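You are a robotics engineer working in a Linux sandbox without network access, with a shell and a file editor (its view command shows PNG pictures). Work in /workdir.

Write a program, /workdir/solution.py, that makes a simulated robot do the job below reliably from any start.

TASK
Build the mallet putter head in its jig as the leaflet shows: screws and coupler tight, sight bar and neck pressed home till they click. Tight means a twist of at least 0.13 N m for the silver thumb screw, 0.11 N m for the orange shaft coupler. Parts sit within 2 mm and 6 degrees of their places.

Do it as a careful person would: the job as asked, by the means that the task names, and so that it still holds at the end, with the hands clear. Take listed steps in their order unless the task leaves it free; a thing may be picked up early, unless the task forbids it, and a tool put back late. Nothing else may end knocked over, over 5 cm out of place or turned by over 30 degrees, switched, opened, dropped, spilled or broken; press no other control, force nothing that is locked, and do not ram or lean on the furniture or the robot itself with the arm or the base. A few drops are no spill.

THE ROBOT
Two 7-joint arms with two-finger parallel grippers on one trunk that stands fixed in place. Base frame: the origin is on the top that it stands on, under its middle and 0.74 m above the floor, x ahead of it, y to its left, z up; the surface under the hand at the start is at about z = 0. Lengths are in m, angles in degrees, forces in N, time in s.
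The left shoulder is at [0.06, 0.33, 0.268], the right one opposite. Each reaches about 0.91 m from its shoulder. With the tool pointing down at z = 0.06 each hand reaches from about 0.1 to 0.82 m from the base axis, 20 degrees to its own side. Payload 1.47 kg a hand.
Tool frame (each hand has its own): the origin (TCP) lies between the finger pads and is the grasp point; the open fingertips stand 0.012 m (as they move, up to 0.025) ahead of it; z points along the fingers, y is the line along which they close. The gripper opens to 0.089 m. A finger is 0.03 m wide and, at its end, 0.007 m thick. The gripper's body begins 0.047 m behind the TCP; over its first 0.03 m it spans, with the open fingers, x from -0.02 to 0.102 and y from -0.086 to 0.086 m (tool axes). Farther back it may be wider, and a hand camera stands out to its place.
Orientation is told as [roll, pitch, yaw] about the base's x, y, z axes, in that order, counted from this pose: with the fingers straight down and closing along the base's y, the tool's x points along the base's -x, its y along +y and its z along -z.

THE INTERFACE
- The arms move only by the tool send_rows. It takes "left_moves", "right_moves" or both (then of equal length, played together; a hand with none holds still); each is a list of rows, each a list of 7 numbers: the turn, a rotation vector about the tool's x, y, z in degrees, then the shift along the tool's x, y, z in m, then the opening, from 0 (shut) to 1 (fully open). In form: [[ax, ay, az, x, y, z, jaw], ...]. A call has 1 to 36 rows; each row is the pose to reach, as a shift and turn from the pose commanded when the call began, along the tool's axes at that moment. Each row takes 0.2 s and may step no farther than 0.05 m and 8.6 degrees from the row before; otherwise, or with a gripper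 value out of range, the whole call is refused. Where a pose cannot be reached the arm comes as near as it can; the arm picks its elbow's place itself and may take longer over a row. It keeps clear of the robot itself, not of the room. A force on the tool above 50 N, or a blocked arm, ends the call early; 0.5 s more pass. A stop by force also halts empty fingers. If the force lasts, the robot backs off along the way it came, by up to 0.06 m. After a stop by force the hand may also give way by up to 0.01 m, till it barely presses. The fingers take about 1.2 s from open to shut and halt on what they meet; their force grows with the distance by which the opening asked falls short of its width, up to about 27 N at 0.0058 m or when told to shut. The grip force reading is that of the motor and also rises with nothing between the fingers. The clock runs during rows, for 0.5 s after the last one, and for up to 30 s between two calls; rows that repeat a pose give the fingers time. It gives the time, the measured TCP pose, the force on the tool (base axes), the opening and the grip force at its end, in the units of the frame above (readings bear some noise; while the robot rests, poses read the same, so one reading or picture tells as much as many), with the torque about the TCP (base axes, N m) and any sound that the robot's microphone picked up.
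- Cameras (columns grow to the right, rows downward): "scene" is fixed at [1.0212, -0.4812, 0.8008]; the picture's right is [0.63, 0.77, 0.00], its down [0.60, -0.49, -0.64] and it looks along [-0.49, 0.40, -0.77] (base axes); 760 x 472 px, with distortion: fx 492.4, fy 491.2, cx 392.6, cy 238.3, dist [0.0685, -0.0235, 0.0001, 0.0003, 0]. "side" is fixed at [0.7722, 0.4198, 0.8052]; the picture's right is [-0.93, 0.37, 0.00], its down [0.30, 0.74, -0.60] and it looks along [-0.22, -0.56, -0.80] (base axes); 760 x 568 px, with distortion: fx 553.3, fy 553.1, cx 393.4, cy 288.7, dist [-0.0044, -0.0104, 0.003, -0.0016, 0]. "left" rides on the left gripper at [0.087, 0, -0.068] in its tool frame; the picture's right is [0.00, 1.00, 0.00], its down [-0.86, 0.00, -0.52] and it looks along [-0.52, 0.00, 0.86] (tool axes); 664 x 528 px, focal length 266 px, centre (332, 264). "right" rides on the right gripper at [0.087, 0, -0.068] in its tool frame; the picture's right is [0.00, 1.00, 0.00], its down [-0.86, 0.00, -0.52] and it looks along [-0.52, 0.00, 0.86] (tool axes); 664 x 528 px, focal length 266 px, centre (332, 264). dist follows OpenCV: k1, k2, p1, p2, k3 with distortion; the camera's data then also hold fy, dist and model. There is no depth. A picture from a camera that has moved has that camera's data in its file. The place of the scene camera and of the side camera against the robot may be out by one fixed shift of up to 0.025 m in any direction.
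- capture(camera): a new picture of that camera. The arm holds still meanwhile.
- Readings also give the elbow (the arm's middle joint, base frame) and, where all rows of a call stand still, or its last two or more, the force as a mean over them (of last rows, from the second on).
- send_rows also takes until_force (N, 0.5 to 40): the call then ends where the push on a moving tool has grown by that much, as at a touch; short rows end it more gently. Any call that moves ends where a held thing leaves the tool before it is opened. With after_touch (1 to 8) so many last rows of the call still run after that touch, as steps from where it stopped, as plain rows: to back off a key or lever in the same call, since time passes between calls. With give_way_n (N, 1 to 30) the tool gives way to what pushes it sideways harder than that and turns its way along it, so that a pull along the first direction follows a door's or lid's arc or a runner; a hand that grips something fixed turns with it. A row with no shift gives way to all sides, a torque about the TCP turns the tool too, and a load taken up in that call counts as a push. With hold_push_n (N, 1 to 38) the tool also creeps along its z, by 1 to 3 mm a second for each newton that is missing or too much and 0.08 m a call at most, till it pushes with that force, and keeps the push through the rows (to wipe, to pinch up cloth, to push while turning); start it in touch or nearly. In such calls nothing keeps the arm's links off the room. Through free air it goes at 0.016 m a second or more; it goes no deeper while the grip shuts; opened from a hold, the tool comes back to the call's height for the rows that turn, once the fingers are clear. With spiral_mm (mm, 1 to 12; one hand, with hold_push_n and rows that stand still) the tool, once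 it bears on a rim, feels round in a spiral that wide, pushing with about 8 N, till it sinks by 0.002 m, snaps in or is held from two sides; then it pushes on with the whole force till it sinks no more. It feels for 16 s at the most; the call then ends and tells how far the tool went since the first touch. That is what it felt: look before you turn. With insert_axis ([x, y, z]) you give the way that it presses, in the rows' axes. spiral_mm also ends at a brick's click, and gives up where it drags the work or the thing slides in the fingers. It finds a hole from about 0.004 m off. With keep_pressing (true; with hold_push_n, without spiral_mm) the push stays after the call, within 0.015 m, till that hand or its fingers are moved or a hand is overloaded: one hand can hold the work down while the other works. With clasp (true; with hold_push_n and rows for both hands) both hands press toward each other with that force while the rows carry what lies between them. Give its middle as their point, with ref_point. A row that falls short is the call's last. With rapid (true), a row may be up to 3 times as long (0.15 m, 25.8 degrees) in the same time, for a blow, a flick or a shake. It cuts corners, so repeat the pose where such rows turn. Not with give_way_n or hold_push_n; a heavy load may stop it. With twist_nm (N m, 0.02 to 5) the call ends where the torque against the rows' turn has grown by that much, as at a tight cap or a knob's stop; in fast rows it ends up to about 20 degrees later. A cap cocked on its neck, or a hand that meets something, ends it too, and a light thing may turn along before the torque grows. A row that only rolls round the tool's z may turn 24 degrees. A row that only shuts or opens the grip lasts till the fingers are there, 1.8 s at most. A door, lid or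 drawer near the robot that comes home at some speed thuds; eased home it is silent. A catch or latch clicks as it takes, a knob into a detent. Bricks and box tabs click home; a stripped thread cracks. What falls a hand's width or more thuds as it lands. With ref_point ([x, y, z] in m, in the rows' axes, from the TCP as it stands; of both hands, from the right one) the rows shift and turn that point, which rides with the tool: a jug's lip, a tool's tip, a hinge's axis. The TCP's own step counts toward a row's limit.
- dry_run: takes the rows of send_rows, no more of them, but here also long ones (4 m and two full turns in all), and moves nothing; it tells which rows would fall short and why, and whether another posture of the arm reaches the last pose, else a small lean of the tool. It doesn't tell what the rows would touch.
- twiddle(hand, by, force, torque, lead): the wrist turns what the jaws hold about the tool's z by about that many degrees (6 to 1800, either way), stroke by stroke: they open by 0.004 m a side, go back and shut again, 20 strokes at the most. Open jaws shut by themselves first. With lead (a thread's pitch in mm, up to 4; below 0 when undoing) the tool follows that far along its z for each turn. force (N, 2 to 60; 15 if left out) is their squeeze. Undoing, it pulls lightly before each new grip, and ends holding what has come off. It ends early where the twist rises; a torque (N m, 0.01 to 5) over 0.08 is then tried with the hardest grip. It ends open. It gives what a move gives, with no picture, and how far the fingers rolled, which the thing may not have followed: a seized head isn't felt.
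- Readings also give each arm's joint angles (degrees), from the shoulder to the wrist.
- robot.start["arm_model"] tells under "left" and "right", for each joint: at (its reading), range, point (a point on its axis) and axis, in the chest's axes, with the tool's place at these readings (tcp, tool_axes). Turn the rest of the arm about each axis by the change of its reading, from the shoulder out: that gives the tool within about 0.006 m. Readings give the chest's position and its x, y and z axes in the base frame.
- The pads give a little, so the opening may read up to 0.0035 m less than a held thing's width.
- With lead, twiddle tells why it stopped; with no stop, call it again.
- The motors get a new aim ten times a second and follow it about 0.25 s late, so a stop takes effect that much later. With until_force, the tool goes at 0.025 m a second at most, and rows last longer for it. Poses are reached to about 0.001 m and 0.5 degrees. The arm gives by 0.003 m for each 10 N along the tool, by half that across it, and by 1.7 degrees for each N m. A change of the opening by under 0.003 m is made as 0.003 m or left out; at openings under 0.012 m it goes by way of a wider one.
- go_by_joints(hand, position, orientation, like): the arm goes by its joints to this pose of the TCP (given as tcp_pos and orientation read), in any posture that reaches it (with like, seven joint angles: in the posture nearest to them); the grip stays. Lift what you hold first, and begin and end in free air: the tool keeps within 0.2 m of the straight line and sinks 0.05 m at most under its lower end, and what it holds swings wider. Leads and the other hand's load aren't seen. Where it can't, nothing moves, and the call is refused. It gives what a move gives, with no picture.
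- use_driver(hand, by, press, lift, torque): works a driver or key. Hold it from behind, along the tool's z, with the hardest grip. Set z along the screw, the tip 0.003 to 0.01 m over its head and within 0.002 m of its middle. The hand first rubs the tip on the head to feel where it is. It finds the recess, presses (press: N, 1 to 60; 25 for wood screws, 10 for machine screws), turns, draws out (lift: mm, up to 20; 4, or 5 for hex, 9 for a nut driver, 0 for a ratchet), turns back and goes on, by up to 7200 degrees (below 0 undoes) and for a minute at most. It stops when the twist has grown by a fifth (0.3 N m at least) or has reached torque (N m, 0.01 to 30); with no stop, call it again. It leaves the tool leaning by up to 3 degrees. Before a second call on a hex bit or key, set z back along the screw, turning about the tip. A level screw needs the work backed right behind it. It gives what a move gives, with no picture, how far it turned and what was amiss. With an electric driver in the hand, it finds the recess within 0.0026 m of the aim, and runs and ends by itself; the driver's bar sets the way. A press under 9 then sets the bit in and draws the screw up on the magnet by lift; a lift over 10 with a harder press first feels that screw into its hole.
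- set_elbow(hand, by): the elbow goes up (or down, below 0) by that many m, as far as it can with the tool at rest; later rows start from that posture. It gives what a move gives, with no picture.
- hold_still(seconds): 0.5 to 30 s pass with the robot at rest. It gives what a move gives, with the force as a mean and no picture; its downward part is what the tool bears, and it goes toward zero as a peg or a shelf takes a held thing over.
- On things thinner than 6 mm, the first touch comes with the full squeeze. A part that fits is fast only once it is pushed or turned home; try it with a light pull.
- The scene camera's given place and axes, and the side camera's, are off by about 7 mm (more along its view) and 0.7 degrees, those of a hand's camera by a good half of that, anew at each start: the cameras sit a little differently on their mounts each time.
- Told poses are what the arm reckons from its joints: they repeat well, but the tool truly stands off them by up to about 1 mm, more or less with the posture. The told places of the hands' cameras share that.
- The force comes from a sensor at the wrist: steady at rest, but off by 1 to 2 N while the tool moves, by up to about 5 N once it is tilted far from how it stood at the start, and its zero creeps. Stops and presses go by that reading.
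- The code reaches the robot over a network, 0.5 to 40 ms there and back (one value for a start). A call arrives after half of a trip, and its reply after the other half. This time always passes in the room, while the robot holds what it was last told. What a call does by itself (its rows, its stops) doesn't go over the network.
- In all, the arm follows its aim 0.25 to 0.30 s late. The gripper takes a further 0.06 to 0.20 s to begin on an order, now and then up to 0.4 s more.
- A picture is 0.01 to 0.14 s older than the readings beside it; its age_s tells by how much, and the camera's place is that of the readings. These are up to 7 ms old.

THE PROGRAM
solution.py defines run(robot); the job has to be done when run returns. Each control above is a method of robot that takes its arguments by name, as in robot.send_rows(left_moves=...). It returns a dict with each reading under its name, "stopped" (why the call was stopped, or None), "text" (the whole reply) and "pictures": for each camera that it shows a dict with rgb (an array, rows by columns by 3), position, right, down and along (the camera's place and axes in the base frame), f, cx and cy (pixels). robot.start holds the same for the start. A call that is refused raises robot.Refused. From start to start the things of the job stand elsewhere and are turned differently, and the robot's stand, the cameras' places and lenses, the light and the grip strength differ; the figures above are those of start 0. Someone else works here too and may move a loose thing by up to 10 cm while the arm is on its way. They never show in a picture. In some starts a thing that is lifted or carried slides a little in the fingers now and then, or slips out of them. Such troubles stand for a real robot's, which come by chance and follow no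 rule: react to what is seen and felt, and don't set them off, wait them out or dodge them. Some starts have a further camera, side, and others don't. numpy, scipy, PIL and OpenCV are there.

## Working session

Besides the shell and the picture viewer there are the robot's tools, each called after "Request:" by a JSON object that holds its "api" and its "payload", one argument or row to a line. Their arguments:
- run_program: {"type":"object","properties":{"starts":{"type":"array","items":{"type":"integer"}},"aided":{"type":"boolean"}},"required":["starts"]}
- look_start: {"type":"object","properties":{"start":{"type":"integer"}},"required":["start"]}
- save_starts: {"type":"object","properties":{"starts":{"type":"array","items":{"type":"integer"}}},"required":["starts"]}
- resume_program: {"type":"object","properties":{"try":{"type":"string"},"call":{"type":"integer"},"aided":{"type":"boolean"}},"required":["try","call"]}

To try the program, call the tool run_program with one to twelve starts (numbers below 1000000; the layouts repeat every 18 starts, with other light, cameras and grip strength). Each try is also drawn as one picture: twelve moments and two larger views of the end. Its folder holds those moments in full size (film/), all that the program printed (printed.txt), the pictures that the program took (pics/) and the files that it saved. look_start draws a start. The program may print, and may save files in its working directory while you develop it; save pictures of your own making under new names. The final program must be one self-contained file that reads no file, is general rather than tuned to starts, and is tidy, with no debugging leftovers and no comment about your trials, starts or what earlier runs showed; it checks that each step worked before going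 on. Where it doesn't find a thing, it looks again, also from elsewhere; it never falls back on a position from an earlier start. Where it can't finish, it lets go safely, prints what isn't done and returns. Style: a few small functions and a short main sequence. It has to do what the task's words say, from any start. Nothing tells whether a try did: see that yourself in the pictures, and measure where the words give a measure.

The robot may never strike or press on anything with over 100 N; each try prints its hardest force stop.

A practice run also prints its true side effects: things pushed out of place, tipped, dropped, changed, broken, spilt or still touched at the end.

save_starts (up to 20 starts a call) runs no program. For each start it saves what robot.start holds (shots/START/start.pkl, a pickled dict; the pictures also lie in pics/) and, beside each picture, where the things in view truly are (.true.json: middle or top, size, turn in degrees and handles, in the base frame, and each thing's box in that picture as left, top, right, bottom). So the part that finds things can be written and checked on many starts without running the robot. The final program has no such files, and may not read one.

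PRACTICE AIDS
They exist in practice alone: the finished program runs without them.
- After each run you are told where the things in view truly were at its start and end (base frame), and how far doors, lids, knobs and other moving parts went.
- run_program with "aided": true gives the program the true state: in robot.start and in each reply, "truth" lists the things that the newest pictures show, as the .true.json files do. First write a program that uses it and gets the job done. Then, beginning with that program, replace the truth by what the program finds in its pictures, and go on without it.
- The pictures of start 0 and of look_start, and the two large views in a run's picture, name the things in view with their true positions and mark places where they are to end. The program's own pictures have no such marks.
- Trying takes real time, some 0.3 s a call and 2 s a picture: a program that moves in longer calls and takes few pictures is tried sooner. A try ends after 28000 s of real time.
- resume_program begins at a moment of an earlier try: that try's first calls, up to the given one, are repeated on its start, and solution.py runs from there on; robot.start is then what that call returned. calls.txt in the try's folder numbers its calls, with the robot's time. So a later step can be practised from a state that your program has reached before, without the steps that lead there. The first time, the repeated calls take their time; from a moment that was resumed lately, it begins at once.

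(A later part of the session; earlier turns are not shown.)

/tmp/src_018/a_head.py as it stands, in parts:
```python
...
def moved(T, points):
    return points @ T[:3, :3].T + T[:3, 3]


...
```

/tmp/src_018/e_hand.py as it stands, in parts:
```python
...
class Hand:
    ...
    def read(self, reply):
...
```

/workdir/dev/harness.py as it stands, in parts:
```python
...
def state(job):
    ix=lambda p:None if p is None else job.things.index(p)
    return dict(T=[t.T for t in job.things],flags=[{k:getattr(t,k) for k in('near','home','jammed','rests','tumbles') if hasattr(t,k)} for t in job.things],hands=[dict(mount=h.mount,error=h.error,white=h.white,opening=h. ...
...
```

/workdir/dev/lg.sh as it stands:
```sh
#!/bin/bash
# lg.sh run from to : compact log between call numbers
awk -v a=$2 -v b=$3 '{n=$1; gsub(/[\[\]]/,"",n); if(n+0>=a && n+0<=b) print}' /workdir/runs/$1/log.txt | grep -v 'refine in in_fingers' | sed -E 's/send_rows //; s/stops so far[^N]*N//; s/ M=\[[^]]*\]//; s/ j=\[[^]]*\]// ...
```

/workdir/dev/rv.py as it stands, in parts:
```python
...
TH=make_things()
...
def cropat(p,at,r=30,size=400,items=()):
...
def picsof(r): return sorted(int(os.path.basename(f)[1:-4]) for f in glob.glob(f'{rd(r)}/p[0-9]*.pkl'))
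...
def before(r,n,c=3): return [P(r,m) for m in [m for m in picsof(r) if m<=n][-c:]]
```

View /workdir/runs/018_start43/film.png

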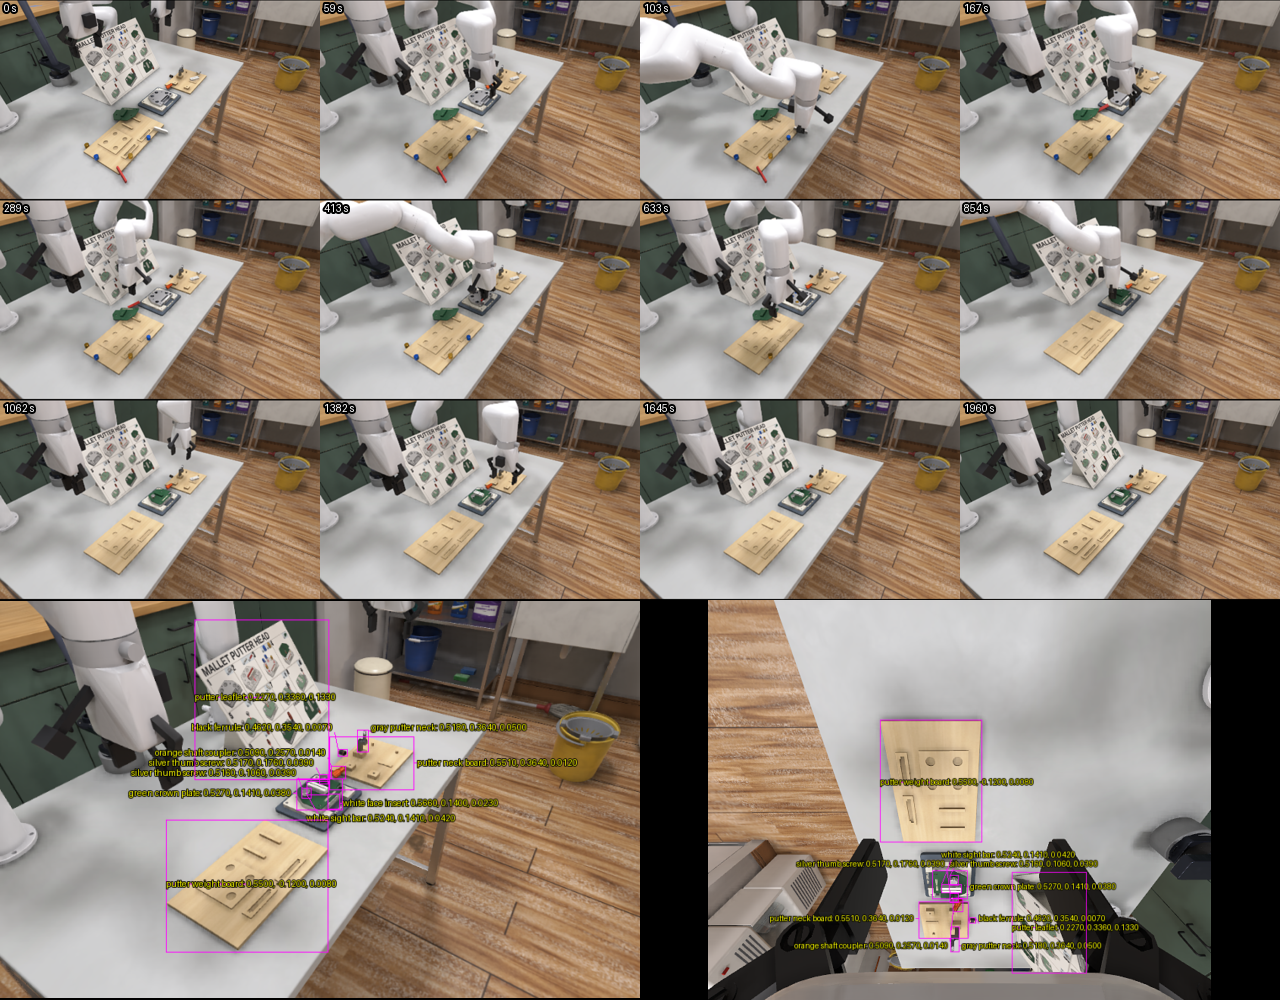

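```bash
cd /workdir; cat > dev/ev.sh <<'E'
#!/bin/bash
# ev.sh run from to: only decisions and contact calls
/workdir/dev/lg.sh $1 $2 $3 ${4:-170} | grep -E "^\[|until_force|hold_push|stopped|leant|twiddle|REFUSED|F=\[[^]]*[ \[-]([3-9]|[1-9][0-9])\.[0-9]" | grep -v "CHECKPOINT\|refine in measure_base"
E
chmod +x dev/ev.sh; echo 39; dev/ev.sh 018_start39 187 380 150; echo 43; dev/ev.sh 018_start43 100 215 150
```

```text
39
[187] INJECT DROP damper [516.9 100.5 77.4]
[189] FAILED Failed('the damper slipped out of the fingers')
[206] find damper 1.47 [515.2 120.6 16.2] tilt 81.3 yaw 88.0
[206] grip damper left inf None -> None
[212] locate damper 1.56 [515. 120.4 15.9] tilt 80.4 yaw 86.0 moved [-0.3 -0.2 -0.2]
[212] way up [514.9 120.3 15.8] tilt 80.1 yaw 85.3
[212] grip damper left inf None -> None
[212] WAY OUT [45. 0. 0.]
 214 t=364.0 l {'until_force': 4} p=[508.1 111. 50.5] o=[ 0. -0.2 180. ] F=[ 0.4 -0.1 0. ] w=0.0/20.6 stopped in row 2 : FORCE
 215 t=367.2 l {'hold_push_n': 4} p=[553.6 111.6 49.2] o=[ 0.1 -0.2 180. ] F=[-1.2 0.1 3.6] w=0.0/22.3 
[216] FAILED Failed('there was no room to take hold of the damper')
[232] find damper 1.44 [548.9 128.1 18. ] tilt 87.8 yaw -95.2
[232] grip damper left inf None -> None
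[238] locate damper 1.32 [533.7 128.3 22.6] tilt 114.4 yaw -149.7 moved [0.1 0.4 1. ]
[238] way up [548.6 128. 17. ] tilt 86.0 yaw -103.5
[238] grip damper left inf None -> None
[238] WAY OUT [-45. 0. 0.]
 240 t=413.4 l {'until_force': 4} p=[536.6 121.1 47.6] o=[ 0.1 0.1 -180. ] F=[-0.6 0.2 1.1] w=0.0/22.0 stopped in row 2 : FORCE
 241 t=416.6 l {'hold_push_n': 4} p=[491.1 120.9 46.1] o=[ 0.2 0.1 -180. ] F=[ 0.3 0. -0.1] w=0.0/22.0 
[242] FAILED Failed('there was no room to take hold of the damper')
[258] find damper 1.52 [525.9 131.1 17.6] tilt 87.5 yaw -97.0
[258] grip damper left inf None -> None
[264] locate damper 1.57 [525.6 131.2 17.4] tilt 86.6 yaw -101.5 moved [-0.3 0.1 -0.1]
[264] way up [525.6 131.2 17.3] tilt 86.2 yaw -103.0
[264] grip damper left inf None -> None
[264] WAY OUT [43.5 11.6 0. ]
 266 t=462.0 l {'until_force': 4} p=[514.3 123.5 47.3] o=[ -0.1 0.1 179.8] F=[0.2 0.1 0.7] w=0.0/22.5 stopped in row 2 : FORCE
 267 t=465.1 l {'hold_push_n': 4} p=[557.2 135.3 43.8] o=[ -0.1 0.1 179.8] F=[ 0.2 -0.3 0.1] w=0.0/23.0 
[268] FAILED Failed('there was no room to take hold of the damper')
[285] find damper 1.49 [540.8 136.1 16.4] tilt 86.8 yaw -101.6
[285] grip damper left inf None -> None
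[291] locate damper 1.59 [525. 135.3 17.3] tilt 92.7 yaw 81.2 moved [0.1 0.2 0.1]
[291] way up [540.9 136.3 16.6] tilt 87.3 yaw 81.2
[291] grip damper left inf None -> None
[291] WAY OUT [-43.5 -11.6 0. ]
 293 t=514.1 l {'until_force': 4} p=[532.1 128.6 46.4] o=[ 0.2 0. -179.8] F=[-0.2 0.1 1. ] w=0.0/19.3 stopped in row 2 : FORCE
 294 t=517.3 l {'hold_push_n': 4} p=[490.2 117.3 48.4] o=[ 0.2 0.3 -179.7] F=[2.9 1.6 5.2] w=0.0/19.5 
[295] FAILED Failed('there was no room to take hold of the damper')
[311] find damper 1.57 [512.2 127.7 18.3] tilt 87.9 yaw -94.6
[311] grip damper left inf None -> None
[317] locate damper 1.54 [511.7 128.1 17.5] tilt 87.3 yaw 83.0 moved [-0.5 0.4 -0.7]
[317] way up [511.7 128.1 17.5] tilt 87.3 yaw 83.0
[317] grip damper left inf None -> None
[317] WAY OUT [-45. 0. 0.]
 319 t=564.1 l {'until_force': 4} p=[501.5 119.8 47.8] o=[ 0. 0.2 -179.8] F=[0.3 0.8 1.1] w=0.0/23.0 stopped in row 2 : FORCE
 320 t=567.3 l {'hold_push_n': 4} p=[455.2 119.9 45.5] o=[ 0. 0.1 -179.9] F=[-1.7 -0.2 2.1] w=0.0/22.4 
[321] FAILED Failed('there was no room to take hold of the damper')
[337] find damper 1.60 [481.2 130.8 13.5] tilt 88.3 yaw -81.9
[337] grip damper left inf None -> None
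[343] locate damper 1.72 [481. 131.4 13.7] tilt 89.1 yaw -79.7 moved [-0.1 0.5 0.1]
[343] way up [481. 131.4 13.7] tilt 89.1 yaw -79.7
[343] grip damper left inf None -> None
[343] WAY OUT [-43.5 11.6 0. ]
 345 t=607.0 l {'until_force': 4} p=[471.5 122.2 45.9] o=[ 0.1 -0.1 -179.7] F=[-0.2 0.4 0.5] w=0.0/22.8 stopped in row 2 : FORCE
 346 t=610.2 l {'hold_push_n': 4} p=[428.1 134.1 31.1] o=[ 0.1 -0.1 -179.7] F=[ 0.5 -0.2 -0.2] w=0.0/22.3 
[347] FAILED Failed('there was no room to take hold of the damper')
[364] find damper 1.65 [457. 130.7 13.1] tilt 91.1 yaw 98.6
[364] grip damper left 33.2 w58+5 tilt90 at[23. 0. 3.] final=False -> w5+8 tilt0 at[ 0. 0. 33.4] final=True
[370] locate damper 1.60 [471.7 132.3 8.4] tilt 62.7 yaw -136.1 moved [-0.2 -0.1 -0.9]
[370] way up [471.7 132.3 8.4] tilt 62.7 yaw -136.1
[370] grip damper left 25.9 w58+8 tilt60 at[18.6 0. 18.8] final=False -> None
 372 t=653.7 l {'until_force': 5} p=[462.9 138.9 32.4] o=[ 20.4 0.8 -167.4] F=[ 0.5 -0.2 -0.5] w=66.4/0.1 
 376 t=661.9 l {'until_force': 2.5} p=[570.1 432.5 26.7] o=[ -0.1 29.8 -167.9] F=[ 0.4 -0.5 -0.1] w=57.9/28.1 stopped in row 2 : FORCE
[378] PUT ASIDE
[378] grip damper left 4.0 w58+8 tilt90 at[17. 0. 8.] final=False -> w5+8 tilt0 at[ 0. 0. 33.4] final=True
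43
[100] INJECT DROP damper [515.6 79.3 80.3]
[102] FAILED Failed('the damper slipped out of the fingers')
[118] find damper 1.43 [494.3 49.4 14.8] tilt 104.3 yaw 97.7
[118] grip damper left inf None -> None
[124] locate damper 1.51 [494.5 49.4 14.7] tilt 102.6 yaw 94.0 moved [ 0.2 -0.1 0.2]
[124] way up [494.5 49.4 14.7] tilt 102.6 yaw 94.0
[124] grip damper left inf None -> None
[124] WAY OUT [-45. 0. 0.]
 126 t=194.9 l {'until_force': 4} p=[502.3 53.4 44.3] o=[ 0.1 0.2 -179.8] F=[-0.2 -0.7 0.4] w=0.0/22.7 stopped in row 2 : FORCE
 127 t=197.3 l {'hold_push_n': 4} p=[472.2 52. 44.2] o=[ 0. 0.4 180. ] F=[-2.2 -1.2 3.3] w=0.0/0.0 stopped in row 10 : the force on the tool passed it
[128] FAILED Failed('there was no room to take hold of the damper')
[144] find damper 1.53 [486.8 40.1 11. ] tilt 78.3 yaw -87.1
[144] grip damper left inf None -> None
[150] locate damper 1.46 [487.1 40.4 10.8] tilt 75.7 yaw 97.9 moved [0.3 0.2 0.1]
[150] way up [487.2 40.2 10.7] tilt 77.2 yaw -85.4
[150] grip damper left inf None -> None
[150] WAY OUT [-45. 0. 0.]
 152 t=238.4 l {'until_force': 4} p=[482. 50.8 43. ] o=[ 0.1 0.2 -179.9] F=[-0.2 -0.4 0.4] w=0.0/21.1 stopped in row 2 : FORCE
 153 t=241.6 l {'hold_push_n': 4} p=[436.7 50.6 33.9] o=[ 0. 0.2 -179.9] F=[-0.3 -0.1 0. ] w=0.0/20.2 
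[154] FAILED Failed('there was no room to take hold of the damper')
[171] find damper 1.49 [460.1 43.1 10.8] tilt 97.6 yaw 91.1
[171] grip damper left inf None -> None
[177] locate damper 1.49 [473.8 35.2 8.7] tilt 80.7 yaw -85.0 moved [0.2 0.4 0.2]
[177] way up [460.3 43.5 11.2] tilt 99.3 yaw -85.0
[177] grip damper left inf None -> None
[177] WAY OUT [-39. 22.5 0. ]
 179 t=284.8 l {'until_force': 4} p=[466.2 46.6 39.3] o=[ 0.1 0. 180. ] F=[ 0.1 -0.5 0.6] w=0.0/17.7 stopped in row 2 : FORCE
 180 t=288.0 l {'hold_push_n': 4} p=[427.4 69.2 32.4] o=[ 0.1 0. 180. ] F=[-0.5 0.2 -0.1] w=0.0/17.9 
[181] FAILED Failed('there was no room to take hold of the damper')
[198] find damper 1.55 [456.9 41.6 9.6] tilt 93.3 yaw 44.6
[198] grip damper left 25.4 w58+5 tilt96 at[-22.9 0. 19.7] final=False -> w5+8 tilt0 at[ 0. 0. 33.4] final=True
[204] locate damper 1.43 [457.1 41.3 10. ] tilt 93.5 yaw 43.7 moved [ 0.3 -0.2 0.4]
[204] way up [457.1 41.3 10. ] tilt 93.5 yaw 43.7
[204] grip damper left 26.1 w58+5 tilt96 at[-22.9 0. 19.7] final=False -> w5+8 tilt0 at[ 0. 0. 33.4] final=True
 206 t=330.4 l {'until_force': 5} p=[436.1 48.9 31.1] o=[-12.2 -2.2 150.5] F=[-0.7 -0.1 0. ] w=62.9/0.0 
```

```bash
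cd /workdir; cat > dev/v1.py <<'E'
exec(open('/workdir/dev/rv.py').read())
import sys
# usage: v1.py out partindex radius run:n run:n ...
out,ix,r=sys.argv[1],int(sys.argv[2]),float(sys.argv[3]); rows=[]
for a in sys.argv[4:]:
    run,n=a.split(':'); n=int(n); ps=before(run,n,3)
    nxt=[m for m in picsof(run) if m>n]
    T=ps[-1].state['T'][ix]
    if T is None: T=TH[ix].base.T if False else None
    at=moved(T,TH[ix].shape.centre)
    rows.append(np.hstack([cropat(p,at,r,330,[(TH[ix].shape,T)] if k==2 else ()) for k,p in enumerate(ps)]))
cv2.imwrite(out,np.vstack(rows))
E
python3 dev/v1.py v/a.png 4 50 018_start39:212 018_start39:264 018_start43:124
```

```text
(no output)
```

View /workdir/v/a.png

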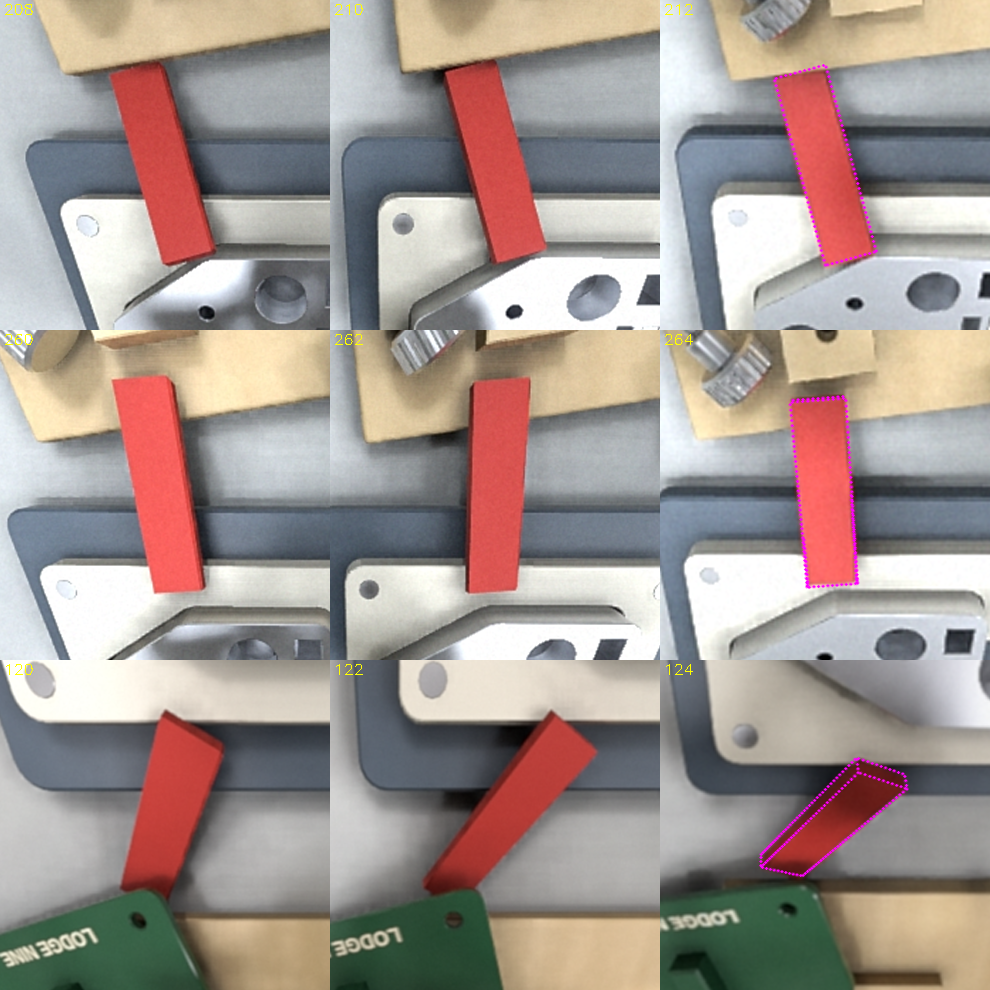

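```bash
cd /workdir; echo 38; dev/lg.sh 018_start38 346 360 150 | grep -v CHECKP;  dev/lg.sh 018_start38 374 384 150| grep -v CHECKP; dev/ev.sh 018_start38 397 412 150; echo 38b;  dev/lg.sh 018_start38 603 619 170| grep -v CHECKP; echo 39; dev/lg.sh 018_start39 95 122 150 | grep -v "CHECKP\|1[23][0-9]\.[0-9 ]*\] o="
```

```text
38
 347 t=503.4 r p=[540.3 89.9 88.4] o=[ 0.1 -0.2 -179.9] F=[-0.5 -0.1 0.1] w=88.6/0.0 
[348] refine in measure_base share 0.58 n=2278 moved [ 0.1 -0.2 -0.1] [ 0. -0.1 -0. ] [530.3 90.1 -0.2] tilt 0.1 yaw -0.0
[348] check crown 1.57 [-0.2 0.7 -0.4] [ 0. -0.3 -0. ] home True
 349 t=507.1 r p=[ 499.5 -280.6 299.2] o=[-0.2 0.1 90. ] F=[-0.3 0.2 0.4] w=88.6/0.1 
[349] grip thumb screw left 27.3 w19.4+5 tilt96 at[25.2 0. 19.7] final=False -> None
 350 t=522.4 l p=[459.7 192.4 89.9] o=[ 0.2 0. 145. ] F=[0. 0.2 0.1] w=88.9/0.0 
 352 t=524.0 l p=[472.5 267.4 122.9] o=[ 0.2 0. 145. ] F=[-0.5 -0.1 0.2] w=88.9/0.2 
 354 t=526.0 l p=[503.4 190.6 97.4] o=[ -0.2 -0.1 145.2] F=[-0.3 0.3 0. ] w=88.9/0.0 
[355] locate thumb screw 1.46 [493.3 198.9 12.6] tilt 97.6 yaw 137.8 moved [0.3 0.8 0.4]
[355] grip thumb screw left 27.1 w26.5+5 tilt90 at[ 23.6 -14. 13.2] final=False -> None
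 356 t=539.9 l p=[516. 197.8 58.9] o=[ -7.7 1.4 -127.2] F=[ 0. -0.1 0. ] w=31.1/0.0 
 357 t=541.6 l {'until_force': 5} p=[515.6 200. 40. ] o=[ -7.7 1.4 -127.2] F=[0.1 0.1 0.7] w=31.1/0.1 stopped in row 2 : FORCE
 358 t=542.5 l p=[515.5 200. 40.1] o=[ -7.7 1.4 -127.2] F=[-0.2 -0.1 0.3] w=31.1/0.0 
[358] FAILED Failed('the fingers missed the thumb screw')
 359 t=544.0 l p=[518.4 195.9 84.8] o=[ -7.6 1.4 -127.2] F=[-0.2 0.2 -0.2] w=31.1/0.0 
 360 t=546.8 l p=[500.1 459.9 300.3] o=[ 0. 0. -90.] F=[-0.4 0.3 0.1] w=31.1/0.0 
[374] find thumb screw 1.40 [492.6 198.1 12. ] tilt 95.8 yaw -109.8
[374] grip thumb screw left 23.4 w26.5+5 tilt90 at[ 22.1 -14. 13.2] final=False -> None
 375 t=576.2 l p=[499.3 107.2 80. ] o=[ 0.1 0.1 -125.5] F=[-0.5 -0.2 0. ] w=88.9/0.1 
 377 t=577.8 l p=[469.6 160. 71.7] o=[ 0.2 0.2 -125.5] F=[-0.3 -0.3 -0.2] w=88.9/0.1 
 379 t=579.4 l p=[503.9 190.9 97.8] o=[ 0. 0. -125.4] F=[-0.5 0. 0.1] w=88.9/0.0 
[380] locate thumb screw 1.31 [493.4 199. 13. ] tilt 95.0 yaw -140.2 moved [0.5 0.5 1.2]
[380] grip thumb screw left 21.6 w26.5+5 tilt90 at[ 20.6 -14. 13.2] final=False -> None
 381 t=589.9 l p=[510.1 193.6 58.7] o=[ -5.2 9.7 -127.9] F=[-0.2 -0.5 -0.1] w=31.5/0.1 
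 382 t=591.6 l {'until_force': 5} p=[511.4 197.3 41.7] o=[ -5.2 9.7 -127.8] F=[0.2 0. 0.5] w=31.5/0.0 stopped in row 2 : FORCE
 383 t=592.5 l p=[511.3 197.2 41.8] o=[ -5.2 9.7 -127.8] F=[ 0.1 -0.1 0.4] w=31.5/0.0 
[383] FAILED Failed('the fingers missed the thumb screw')
 384 t=594.0 l p=[510. 188.4 85.9] o=[ -5.1 9.7 -127.8] F=[-0.2 -0.1 -0.3] w=31.5/0.0 
[399] find thumb screw 1.46 [492.5 198.1 12.2] tilt 96.2 yaw -109.6
[399] grip thumb screw left 27.7 w19.4+5 tilt96 at[-25.2 0. 19.7] final=False -> None
[405] locate thumb screw 1.51 [493.4 198.8 12. ] tilt 95.3 yaw -142.2 moved [0.7 0.5 0. ]
[405] grip thumb screw left 27.6 w19.4+8 tilt120 at[-27.6 0. 22.5] final=False -> None
 407 t=647.6 l {'until_force': 5} p=[518. 190.9 36.1] o=[ 20.7 22.9 152.8] F=[ 0. -0.1 -0.2] w=27.6/0.1 
[410] INJECT DROP thumb screw [527.3 476.1 48.6]
[412] FAILED Failed('the thumb screw slipped out of the fingers')
38b
 603 t=1262.3 l p=[619.8 272.9 129.2] o=[ -0.2 -0.1 -90. ] F=[-0.5 -0.3 -0.6] w=88.9/0.1 
[604] find neck 1.23 [672.9 96.9 7.4] tilt 90.0 yaw -172.9
 605 t=1274.1 l p=[499.4 460.2 300.1] o=[ -0.1 -0.1 -90. ] F=[-0.3 0. -1.1] w=88.9/0.0 
[605] grip neck right 20.2 w11.5+8 tilt72 at[ 0. -23.9 18.3] final=False -> w13.6+8 tilt0 at[-8. 0. 59.8] final=True
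 606 t=1279.9 r p=[698.8 -18.7 61.6] o=[ -0.2 0.1 -83.3] F=[-0.2 -0.5 -0.1] w=88.9/0.1 
 608 t=1281.1 r p=[634.4 -19.2 62.4] o=[ 0.2 -0.4 -82.9] F=[-0.1 -0.7 0.2] w=88.9/0.2 
 610 t=1282.5 r p=[660.4 51.3 62.6] o=[ -0.1 0. -82.8] F=[-0.1 -0.5 0.1] w=88.9/0.0 
[611] locate neck 0.99 [672.8 97.4 7.1] tilt 90.3 yaw -173.1 moved [-0.2 0.5 -0.4]
[611] grip neck right 20.0 w11.5+8 tilt72 at[ 0. -23.9 18.3] final=False -> w13.6+8 tilt0 at[-8. 0. 59.8] final=True
 612 t=1285.5 r p=[676.5 71.3 55.2] o=[ 0.2 18.3 -83. ] F=[-0.2 -0.4 0.3] w=19.9/0.0 
 613 t=1287.3 r {'until_force': 5} p=[675. 79.1 30.8] o=[ 0.1 18.3 -83. ] F=[-0.4 -0.7 0.4] w=19.9/0.1 
 614 t=1288.8 r p=[675.4 78.7 30.9] o=[ 0.1 18.3 -83.5] F=[-0.3 -0.4 0.8] w=11.9/28.2 
 615 t=1290.2 r p=[675.3 78.7 50.7] o=[ 0.1 18.3 -83.5] F=[-0.2 -0.2 -0.4] w=11.9/27.6 
 616 t=1291.9 r p=[674.6 78.8 195.1] o=[ 0.1 18.3 -83.4] F=[ 0. -0.6 -0.4] w=11.9/28.1 right hand out of reach, approached as far as the arm can: row 4 (row 4: the arm is
[616] FAILED Failed('the right hand did not get where it was to go')
 617 t=1292.9 r p=[673.3 70.3 215.2] o=[ 0.1 18.2 -83.4] F=[-0.1 -0.3 -0.6] w=11.9/27.5 right hand out of reach, approached as far as the arm can: row 2 (row 2: the arm i
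 618 t=1298.8 r p=[ 499.7 -279.7 300.3] o=[ 0.2 0.3 90.2] F=[ 0. -0.4 -0.8] w=11.9/28.2 
 619 t=1301.5 r p=[ 495.1 -443.9 43.1] o=[ 0. 18. 90.] F=[-0.1 -0.4 -0.8] w=11.9/27.6 
39
[98] find face insert 1.04 [372.4 132.8 1.8] tilt 58.7 yaw -166.1
[98] grip face insert left 10.8 w58+8 tilt90 at[-17. 0. 19.] final=False -> w8+8 tilt0 at[ 1.5 0. 33.6] final=True
 99 t=187.2 l p=[349.7 69.9 60.5] o=[ -0.1 0. -166.6] F=[ 1.7 -0.1 1.4] w=88.8/0.1 
 101 t=188.4 l p=[349.7 157.8 59.7] o=[ 0. 0.1 -166.5] F=[ 0.4 -0.1 -0.1] w=88.8/0.1 
 103 t=189.5 l p=[365.4 129.6 60.1] o=[ -0.1 0.1 -166.6] F=[0.2 0.1 0.2] w=88.8/0.1 
[104] locate face insert 1.07 [359.1 130.8 1.2] tilt 67.2 yaw -165.9 moved [0.7 1.3 1. ]
[104] way up [371.7 133.6 -0. ] tilt 59.9 yaw -164.0
[104] grip face insert left 10.5 w58+8 tilt90 at[-17. 0. 19.] final=False -> w8+8 tilt0 at[ 1.5 0. 33.6] final=True
 105 t=193.3 l p=[375.8 135.4 45.9] o=[ 1.5 -30.2 -166.8] F=[0.4 0.1 0.4] w=65.9/0.0 
 106 t=195.1 l {'until_force': 5} p=[364.4 131.3 25.9] o=[ 1.3 -30.1 -166.8] F=[ 1.7 -0.3 2.1] w=65.9/0.2 
 107 t=196.7 l p=[364.4 132.6 26.4] o=[ 0.9 -30. -166.2] F=[1.3 3.2 6.1] w=57.9/27.2 
 108 t=198.0 l p=[363.9 131.5 44.5] o=[ 1.5 -30.2 -166.5] F=[ 0.4 0.2 -0.1] w=57.9/26.8 
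 109 t=203.1 l p=[529.3 38.3 206.7] o=[ 20.8 -42.7 -104.5] F=[ 0.5 -0.1 0.2] w=57.9/26.6 
 110 t=207.4 r p=[513. -49.8 264.7] o=[ -45.5 15.4 -179.9] F=[-0.6 0.6 0.4] w=88.8/0.0 
 111 t=208.6 r p=[547.9 -52.9 216.9] o=[-45.4 15.1 179.8] F=[0.1 0.2 0.4] w=88.8/0.1 
 113 t=209.8 r p=[531.9 3.6 272.7] o=[-45.4 15.2 179.8] F=[-0.1 0.2 0.4] w=88.8/0.1 
 115 t=211.1 r p=[524.6 -6.7 222.2] o=[-45.3 15.1 180. ] F=[0. 0.2 0.4] w=88.8/0.1 
 117 t=212.1 l p=[529.2 38.5 206.7] o=[ 20.8 -42.7 -104.6] F=[ 0.3 -0.1 -0.1] w=57.9/27.2 
[117] in_fingers face insert 0.33 slid [ 2.6 0.2 -0.1] [ 0.5 16.9 0.1]
 118 t=214.1 r p=[530.5 -6.3 203.5] o=[-62.1 14.7 179.7] F=[-0.1 0.4 0.6] w=16.3/0.0 
 119 t=215.7 r {'until_force': 5} p=[532.1 12.2 194. ] o=[-62.1 14.6 179.8] F=[-0.2 0.3 0.5] w=16.3/0.0 
 120 t=217.0 r p=[532.3 12.3 194.9] o=[-62.8 14.9 179.6] F=[-0.9 0.5 2.9] w=9.6/28.1 
 121 t=218.2 r p=[532.2 12.3 193.9] o=[-62.3 14.6 179.7] F=[-0.1 0.3 0.7] w=16.3/0.0 
[121] FAILED Failed('the fingers missed the face insert')
 122 t=220.2 l p=[518.5 60.5 227.1] o=[ 20.5 -43.2 -104.8] F=[ 10.9 -17. -20.3] w=57.9/26.7 
```

```bash
cd /workdir; echo 46; dev/lg.sh 018_start46 85 96 150 | grep -v CHECKP; dev/lg.sh 018_start46 250 261 150| grep -v CHECKP; dev/ev.sh 018_start46 276 290 150; echo 39; dev/ev.sh 018_start39 655 716 200 | cut -c1-200
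```

```text
46
[85] find face insert 1.47 [ 568.4 -240.7 17.1] tilt 88.0 yaw 173.4
[85] grip face insert right 18.1 w58+8 tilt90 at[-21.5 0. 17. ] final=False -> w8+8 tilt0 at[ 1.5 0. 33.6] final=True
 86 t=134.1 r p=[ 561.4 -330.2 71.2] o=[ -0.1 0.1 -124.9] F=[ 0.4 0.2 -0.1] w=88.7/0.1 
 88 t=135.5 r p=[ 486.2 -279.1 70.4] o=[ -0.1 0.1 -125. ] F=[ 0.6 0.2 -0.1] w=88.7/0.1 
 90 t=136.7 r p=[ 564.5 -247.4 71.1] o=[ -0.2 0.1 -124.9] F=[ 0.7 -0.1 -0.1] w=88.7/0.1 
[91] locate face insert 1.72 [ 560.1 -254. 18.2] tilt 95.7 yaw -156.1 moved [ 0.8 -0.2 0.1]
[91] way up [ 569.2 -240.9 16.6] tilt 84.3 yaw -156.1
[91] grip face insert right 18.7 w58+8 tilt90 at[-21.5 0. 17. ] final=False -> w8+8 tilt0 at[ 1.5 0. 33.6] final=True
 92 t=139.8 r p=[ 564.7 -252.4 64.6] o=[ -3.3 -5.7 -124.8] F=[ 0.7 -0.1 -0.2] w=65.6/0.1 
 93 t=141.5 r {'until_force': 5} p=[ 561.8 -253.5 39.1] o=[ -3.3 -5.7 -124.8] F=[ 0.8 0.1 -0.2] w=65.6/0.0 
 94 t=143.0 r p=[ 563.8 -253. 43.8] o=[ -3.1 -5.5 -124.8] F=[ 0.8 0.2 -0.2] w=0.0/2.1 stopped in row 1 : the held thing left the tool
 95 t=145.0 r p=[ 564.3 -253.3 44. ] o=[ -3. -5.4 -124.9] F=[ 0.7 -0.1 -0.1] w=66.0/0.0 
[95] FAILED Failed('the fingers missed the face insert')
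 96 t=146.5 r p=[ 569.3 -251.6 88.7] o=[ -2.9 -5.4 -124.8] F=[0.2 0.1 0.2] w=66.0/0.0 
 250 t=401.5 r p=[498.8 -43.4 94. ] o=[ -0.1 -0.1 -179.6] F=[ 0.8 0.5 -0.3] w=0.0/22.3 
[250] pressed blue weight top at 55.6
[250] grip gold weight right 0.0 w16+8 tilt0 at[ 0. 0. 33.8] final=True -> None
 251 t=405.0 r p=[ 573. -444. 64.2] o=[ 0.2 0.1 173.8] F=[ 0.6 0.4 -0.2] w=88.4/0.1 
 253 t=406.4 r p=[ 583.7 -353.8 62.9] o=[ 0.2 0.2 174.1] F=[ 0.5 0.2 -0.1] w=88.4/0.0 
 255 t=407.6 r p=[ 648.9 -406.2 62.9] o=[ 0. -0.1 174.1] F=[1. 0.2 0. ] w=88.4/0.1 
[256] locate gold weight 0.88 [ 649.3 -406.3 -0.5] tilt 2.0 yaw 12.5 moved [-0. -0.3 -0.5]
[256] grip gold weight right 0.0 w16+8 tilt0 at[ 0. 0. 33.8] final=True -> None
 257 t=409.6 r p=[ 649.6 -406.1 58.2] o=[ 0.1 -0.1 177.8] F=[0.8 0. 0.1] w=24.5/0.1 
 258 t=411.4 r {'until_force': 5} p=[ 649.2 -406.6 33.6] o=[ 0.1 -0.1 177.7] F=[ 0.8 -0.1 -0.1] w=24.5/0.0 
 259 t=412.9 r p=[ 649.2 -406.7 33.5] o=[ 0.1 -0.1 177.7] F=[ 0.8 -0.3 -0.1] w=0.0/22.6 
 260 t=414.4 r p=[ 649.2 -406.7 33.5] o=[ 0.1 -0.1 177.7] F=[ 0.8 -0.1 0. ] w=24.1/0.1 
[260] FAILED Failed('the fingers missed the gold weight')
 261 t=416.0 r p=[ 649. -406.6 79. ] o=[ 0.1 0. 177.7] F=[ 0.8 0.2 -0.2] w=24.1/0.2 
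[276] find gold weight 1.64 [ 643.1 -491.7 -0.4] tilt 3.3 yaw 147.9
[276] grip gold weight right 0.1 w16+8 tilt0 at[ 0. 0. 33.8] final=True -> None
[282] locate gold weight 1.60 [ 643.1 -491.8 16.5] tilt 176.6 yaw 69.3 moved [ 0.3 -0.4 0.9]
[282] grip gold weight right 0.0 w16+8 tilt0 at[ 0. 0. 33.8] final=True -> None
 284 t=445.9 r {'until_force': 5} p=[ 643.7 -491.7 34.2] o=[ 0.1 -0.2 174.1] F=[ 1. -0.2 -0.1] w=24.5/0.1 
 287 t=450.8 r p=[ 562.3 -316.6 77.1] o=[ 0.1 0.5 177. ] F=[ 0.9 0.6 -0.3] w=0.0/23.0 stopped in row 7 : the held thing left the tool
[287] FAILED Failed('the gold weight slipped out of the fingers')
39
[659] wrench 0.208 False
[663] wrench 0.208 False
[667] wrench 0.208 False
[671] wrench 0.137 False
 672 t=1177.9 twiddle r {'by': 720, } p=[520.3 6.6 70.1] o=[ -0.3 -1.4 -149.9] F=[ 0. -0.3 -0.4] w=0.0/22.3 fingers rolled: 0.0 strokes: 0 stopped: the jaws are shut, and hold nothing 
[677] wrench 0.208 False
[681] wrench 0.208 False
[685] wrench 0.208 False
[689] wrench 0.137 False
 690 t=1230.0 twiddle r {'by': 720, } p=[519.7 6.7 69.9] o=[ 0. -1.4 -149.9] F=[ 0.3 -0.1 -0.4] w=0.0/22.9 fingers rolled: 0.0 strokes: 0 stopped: the jaws are shut, and hold nothing 
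[695] wrench 0.208 False
[699] wrench 0.208 False
[703] wrench 0.208 False
[707] wrench 0.137 False
[707] FAILED Failed('the thumb screw did not get tight')
[715] check thumb screw 0.23 [-0.5 0.5 8.7] [0.7 0.5 0. ] home False
[715] FAILED Failed('the thumb screw is not in its seat')
```

```bash
cd /workdir; dev/lg.sh 018_start39 632 657 210 | grep -v CHECKP; dev/ev.sh 018_start39 728 745 150; python3 dev/v1.py v/a.png 10 35 018_start38:355 018_start38:380
```

```text
 632 t=1060.0 r p=[520.2 5.9 70.5] o=[ 0.1 -1.1 -149.8] F=[-0.2 -0.3 -0.2] w=0.0/22.4 
 633 t=1067.2 r {'twist_nm': 0.1365} p=[520.4 5.9 70.6] o=[ 0.8 -1. 165.1] F=[ 0. -0.2 -0.3] w=0.0/22.6 
 634 t=1068.8 r p=[520.3 5.9 70.5] o=[ 0.8 -1. 165.2] F=[-0.1 -0.2 -0.1] w=28.8/0.0 
 635 t=1070.7 r p=[520.1 6.1 69.6] o=[ 0. -1.1 -150.2] F=[-0.1 -0.3 -0.3] w=28.8/0.1 
[635] wrench 0.137 False
 636 t=1073.4 twiddle r {'by': 720, } p=[520. 6.2 69.5] o=[ 0. -1.1 -150.3] F=[-0.1 -0.2 -0.3] w=0.0/22.6 fingers rolled: 0.0 strokes: 0 stopped: the jaws are shut, and hold nothing 
 637 t=1074.3 r p=[519.9 6.3 70.5] o=[ 0. -1.1 -149.7] F=[-0.3 0.1 -0.3] w=28.8/0.2 
 638 t=1075.7 r p=[520.2 6.6 70.5] o=[ 0. -1.1 -149.8] F=[ 0. -0.2 -0.2] w=0.0/22.5 
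 639 t=1082.8 r {'twist_nm': 0.208} p=[520.2 6.8 70. ] o=[ 0.7 -1. 165.3] F=[-0.1 -0.2 -0.3] w=0.0/22.6 
 640 t=1084.4 r p=[520.3 6.8 70. ] o=[ 0.7 -1. 165.3] F=[ 0. -0.4 -0.4] w=28.8/0.1 
 641 t=1086.3 r p=[520.1 6.7 70.5] o=[ 0. -1.1 -150.1] F=[-0.2 -0.3 -0.5] w=28.8/0.1 
[641] wrench 0.208 False
 642 t=1087.9 r p=[520.1 6.7 70.5] o=[ 0. -1.1 -150.1] F=[ 0. -0.3 -0.4] w=0.0/22.5 
 643 t=1095.1 r {'twist_nm': 0.208} p=[520. 6.2 70. ] o=[ 0.7 -0.6 165.1] F=[ 0.3 -0.4 -0.3] w=0.0/22.1 
 644 t=1096.6 r p=[519.9 6.4 69.8] o=[ 0.7 -0.6 165.1] F=[ 0.2 -0.1 -0.5] w=28.8/0.0 
 645 t=1098.6 r p=[520.2 6.6 70.2] o=[ 0.1 -1.3 -150. ] F=[ 0.1 -0.3 -0.4] w=28.8/0.0 
[645] wrench 0.208 False
 646 t=1100.2 r p=[520.1 6.6 70.2] o=[ 0.1 -1.3 -150. ] F=[ 0.1 -0.4 -0.4] w=0.0/22.9 
 647 t=1107.3 r {'twist_nm': 0.208} p=[519.9 6.9 70. ] o=[ 0.8 -1.1 165. ] F=[ 0. -0.2 -0.3] w=0.0/23.2 
 648 t=1108.9 r p=[519.9 6.9 70. ] o=[ 0.8 -1.1 165. ] F=[ 0.1 -0.3 -0.3] w=28.8/0.1 
 649 t=1110.8 r p=[520.3 6. 70.8] o=[ 0.1 -1.2 -149.8] F=[ 0. -0.1 -0.5] w=28.8/0.0 
[649] wrench 0.208 False
 650 t=1112.4 r p=[520.4 5.9 70.8] o=[ 0.1 -1.2 -149.9] F=[ 0.1 0. -0.4] w=0.0/23.1 
 651 t=1119.7 r {'twist_nm': 0.1365} p=[520.4 6.8 70.5] o=[ 0.7 -1. 164.9] F=[ 0. -0.1 -0.3] w=0.0/22.8 
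 652 t=1121.0 r p=[520.4 6.8 70.5] o=[ 0.7 -1. 164.8] F=[ 0.3 0. -0.4] w=28.8/0.1 
 653 t=1123.0 r p=[520.5 5.7 70.8] o=[ 0.3 -1.3 -149.8] F=[ 0.4 -0.1 -0.5] w=28.8/0.0 
[653] wrench 0.137 False
 654 t=1125.3 twiddle r {'by': 720, } p=[520.5 5.7 70.7] o=[ 0.3 -1.3 -149.8] F=[ 0.1 -0.1 -0.4] w=0.0/22.7 fingers rolled: 0.0 strokes: 0 stopped: the jaws are shut, and hold nothing 
 655 t=1126.3 r p=[519.8 6.3 69.6] o=[ -0.3 -0.9 -149.8] F=[ 0.1 -0.2 -0.2] w=28.8/0.0 
 656 t=1127.8 r p=[519.8 6.3 69.6] o=[ -0.3 -0.9 -149.8] F=[ 0.1 -0.2 -0.2] w=0.0/22.0 
 657 t=1135.0 r {'twist_nm': 0.208} p=[520. 6.8 69.4] o=[ 0.5 -0.8 165.2] F=[-0.1 0.1 -0.2] w=0.0/22.9 
[731] find thumb screw 1.29 [504.3 -46.3 2. ] tilt 65.4 yaw -29.3
[732] grip thumb screw right 21.7 w19.4+5 tilt60 at[-23.1 0. 29.9] final=False -> None
[738] locate thumb screw 1.33 [504.5 -47.4 2.3] tilt 65.7 yaw -31.8 moved [ 0.4 -0.8 0.3]
[738] grip thumb screw right 21.2 w19.4+5 tilt60 at[-23.1 0. 29.9] final=False -> None
 740 t=1346.4 r {'until_force': 5} p=[518.6 -60.7 34.7] o=[-12.2 -4.8 159.6] F=[ 0.1 0.3 -0.2] w=24.8/0.0 
 744 t=1354.3 r {'until_force': 2.5} p=[ 535.9 -426.1 33.4] o=[ -0.2 -30. 159.1] F=[-0.2 0.6 0.8] w=17.9/27.2 stopped in row 2 : FORCE
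```

```bash
cd /workdir; n=$(grep -n "placed crown" runs/018_start39/log.txt | sed -E 's/.*\[([0-9]+)\].*/\1/'); dev/lg.sh 018_start39 $n 622 190 | grep -v CHECKP | grep -v "F=\[[- 0-2.]*\] w=8[89]"
```

```text
[581] refine in measure_base share 0.62 n=2486 moved [-0.1 0.2 0.2] [-0. 0. -0.] [530. 39.6 0.1] tilt 0.0 yaw 0.1
[581] check crown 1.24 [ 0.2 -0.1 -0.5] [-0. 0.8 0. ] home True
[582] grip thumb screw left 8.3 w9.6+8 tilt96 at[-19.2 0. -2.6] final=False -> w19.4+8 tilt0 at[ 0. 0. 43.1] final=True
 583 t=948.6 l p=[460.4 190. 110.6] o=[ 0. -0.1 133.6] F=[ 0.3 0.2 -0.5] w=88.8/0.1 
 585 t=950.2 l p=[471.5 254. 127.6] o=[ 0. -0.1 133.6] F=[ 0.6 -0.1 -0.4] w=88.8/0.1 
 587 t=951.9 l p=[487.5 171.3 103.1] o=[ 0.1 0. 133.8] F=[ 0.4 0. -0.5] w=88.8/0.0 
[588] locate thumb screw 1.54 [480.5 185.9 20.6] tilt 95.7 yaw 138.0 moved [ 1.7 3.8 -0.4]
[588] grip thumb screw left 8.3 w9.6+8 tilt96 at[-19.2 0. -2.6] final=False -> w19.4+8 tilt0 at[ 0. 0. 43.1] final=True
 589 t=955.5 l p=[480.8 186.5 66.1] o=[ 0.7 0.5 131.3] F=[ 0.4 0.3 -0.2] w=17.3/0.0 
 590 t=957.3 l {'until_force': 5} p=[479.9 185.5 39.6] o=[ 0.8 0.5 131.3] F=[ 0.5 -0.1 -0.5] w=17.3/0.1 
 591 t=958.9 l p=[479.8 185.5 39.6] o=[ 0.8 0.5 131.3] F=[ 0.3 -0.1 -0.3] w=9.6/28.2 
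 592 t=960.2 l p=[480.1 185.2 59.5] o=[ 0.8 0.1 131.3] F=[ 0.5 0. -0.9] w=9.6/27.9 
 593 t=964.1 l p=[530.6 38.4 173.3] o=[ 17.7 46.4 103.2] F=[ 0.5 0. -0.8] w=9.6/28.3 
 594 t=966.4 r p=[547.7 -74.4 247.4] o=[ 17.7 -46.5 76.9] F=[-0.3 0. 0.6] w=88.8/0.0 
 595 t=967.5 r p=[499.3 -62. 218.9] o=[ 18.3 -46.7 76.8] F=[-0.3 0.2 0.6] w=88.8/0.0 
 597 t=968.9 r p=[578.5 -61.5 201. ] o=[ 17.7 -46.8 77. ] F=[-0.3 0.2 0.6] w=88.8/0.0 
 599 t=970.1 r p=[538.2 -30.2 209. ] o=[ 17.6 -46.8 77. ] F=[-0.3 0.3 0.7] w=88.8/0.0 
 601 t=971.2 l p=[529.9 38.4 172.8] o=[ 17.6 46.4 103.2] F=[ 0.6 0. -0.8] w=9.6/28.5 
[601] in_fingers thumb screw 0.40 slid [0.7 0.2 1.2] [ 0. 1.3 -0.3]
 602 t=972.7 r p=[537.2 -23. 202.2] o=[ 17.7 -45.4 77.8] F=[-0.3 0.4 0.3] w=34.7/1.5 
 603 t=974.3 r {'until_force': 5} p=[533.3 -7.8 188.8] o=[ 17.8 -45.4 77.7] F=[-0.1 0. 0.8] w=27.5/0.1 
 604 t=975.6 r p=[533.6 -8. 189.6] o=[ 17.7 -45.4 77.7] F=[0.8 0.2 0.8] w=18.9/28.0 
 605 t=977.0 l p=[530. 38.6 172.8] o=[ 17.7 46.4 103.1] F=[ 0.6 0. -0.6] w=17.6/0.1 
 606 t=978.3 l p=[535.8 67.8 199.1] o=[ 17.6 46.4 103.1] F=[ 0.5 -0.1 -0.7] w=17.6/0.1 
 607 t=979.5 l p=[541.9 105.7 231.9] o=[ 17.6 46.4 103.1] F=[ 0.7 0. -0.3] w=17.6/0.1 
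 608 t=985.9 l p=[500.6 409. 299.5] o=[ 0.1 -0.2 -90.1] F=[ 0.4 0.3 -0.3] w=17.6/0.0 
 609 t=991.5 r p=[483.8 -60.3 90.1] o=[ -0.3 -0.1 -149.8] F=[-0.3 -0.4 -0.3] w=18.9/28.5 
 611 t=993.1 r p=[445.4 9.4 97. ] o=[ -0.1 0. -149.9] F=[-0.1 -0.5 -0.2] w=18.9/27.3 
 613 t=994.8 r p=[517.4 4.3 98.7] o=[ -0.1 0. -149.9] F=[-0.2 -0.5 0.1] w=18.9/27.9 
[614] refine in measure_base share 0.63 n=1671 moved [ 0.1 0. -0.1] [ 0. -0. -0.] [530.1 39.7 -0. ] tilt 0.0 yaw 0.0
[614] in_fingers thumb screw 0.43 slid [-3.4 0.1 3. ] [-0. 1.2 -0. ]
 615 t=997.0 r p=[520.3 6.2 88. ] o=[ -0.2 -1. -149.9] F=[-0.1 -0.3 0. ] w=18.9/28.2 
[615] tool [520.2 6.5 72.5] short 0
 616 t=998.4 r {'until_force': 4} p=[520.5 6.9 78.6] o=[ -0.2 -1. -149.9] F=[-0.3 -0.4 0.7] w=18.9/28.5 stopped in row 2 : FORCE
 617 t=1000.5 r {'hold_push_n': 3} p=[520.9 7.1 78.6] o=[ -0.2 -1. -149.9] F=[-1. -0.9 4.2] w=18.9/28.5 
 618 t=1020.4 twiddle r {'by': 360, } p=[520.5 6.4 75.7] o=[ 0.2 -1. -150.5] F=[-0.2 -0.1 -0.3] w=0.0/22.3 fingers rolled: 180.0 strokes: 2 stopped: the grip shut on nothing 
 619 t=1021.4 r p=[520.1 5.9 69.8] o=[ -0.3 -1.1 -150. ] F=[-0.2 -0.1 -0.3] w=28.8/0.1 
 620 t=1022.9 r p=[520. 6. 69.6] o=[ -0.3 -1.1 -150. ] F=[-0.1 -0.2 -0.2] w=0.0/22.8 
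 621 t=1030.1 r {'twist_nm': 0.208} p=[520. 6.2 69.5] o=[ 0.9 -0.9 165.1] F=[-0.1 -0.1 -0.1] w=0.0/22.7 
 622 t=1031.7 r p=[520. 6.2 69.4] o=[ 0.9 -0.9 165.1] F=[ 0. -0.2 -0.2] w=28.8/0.1 
```

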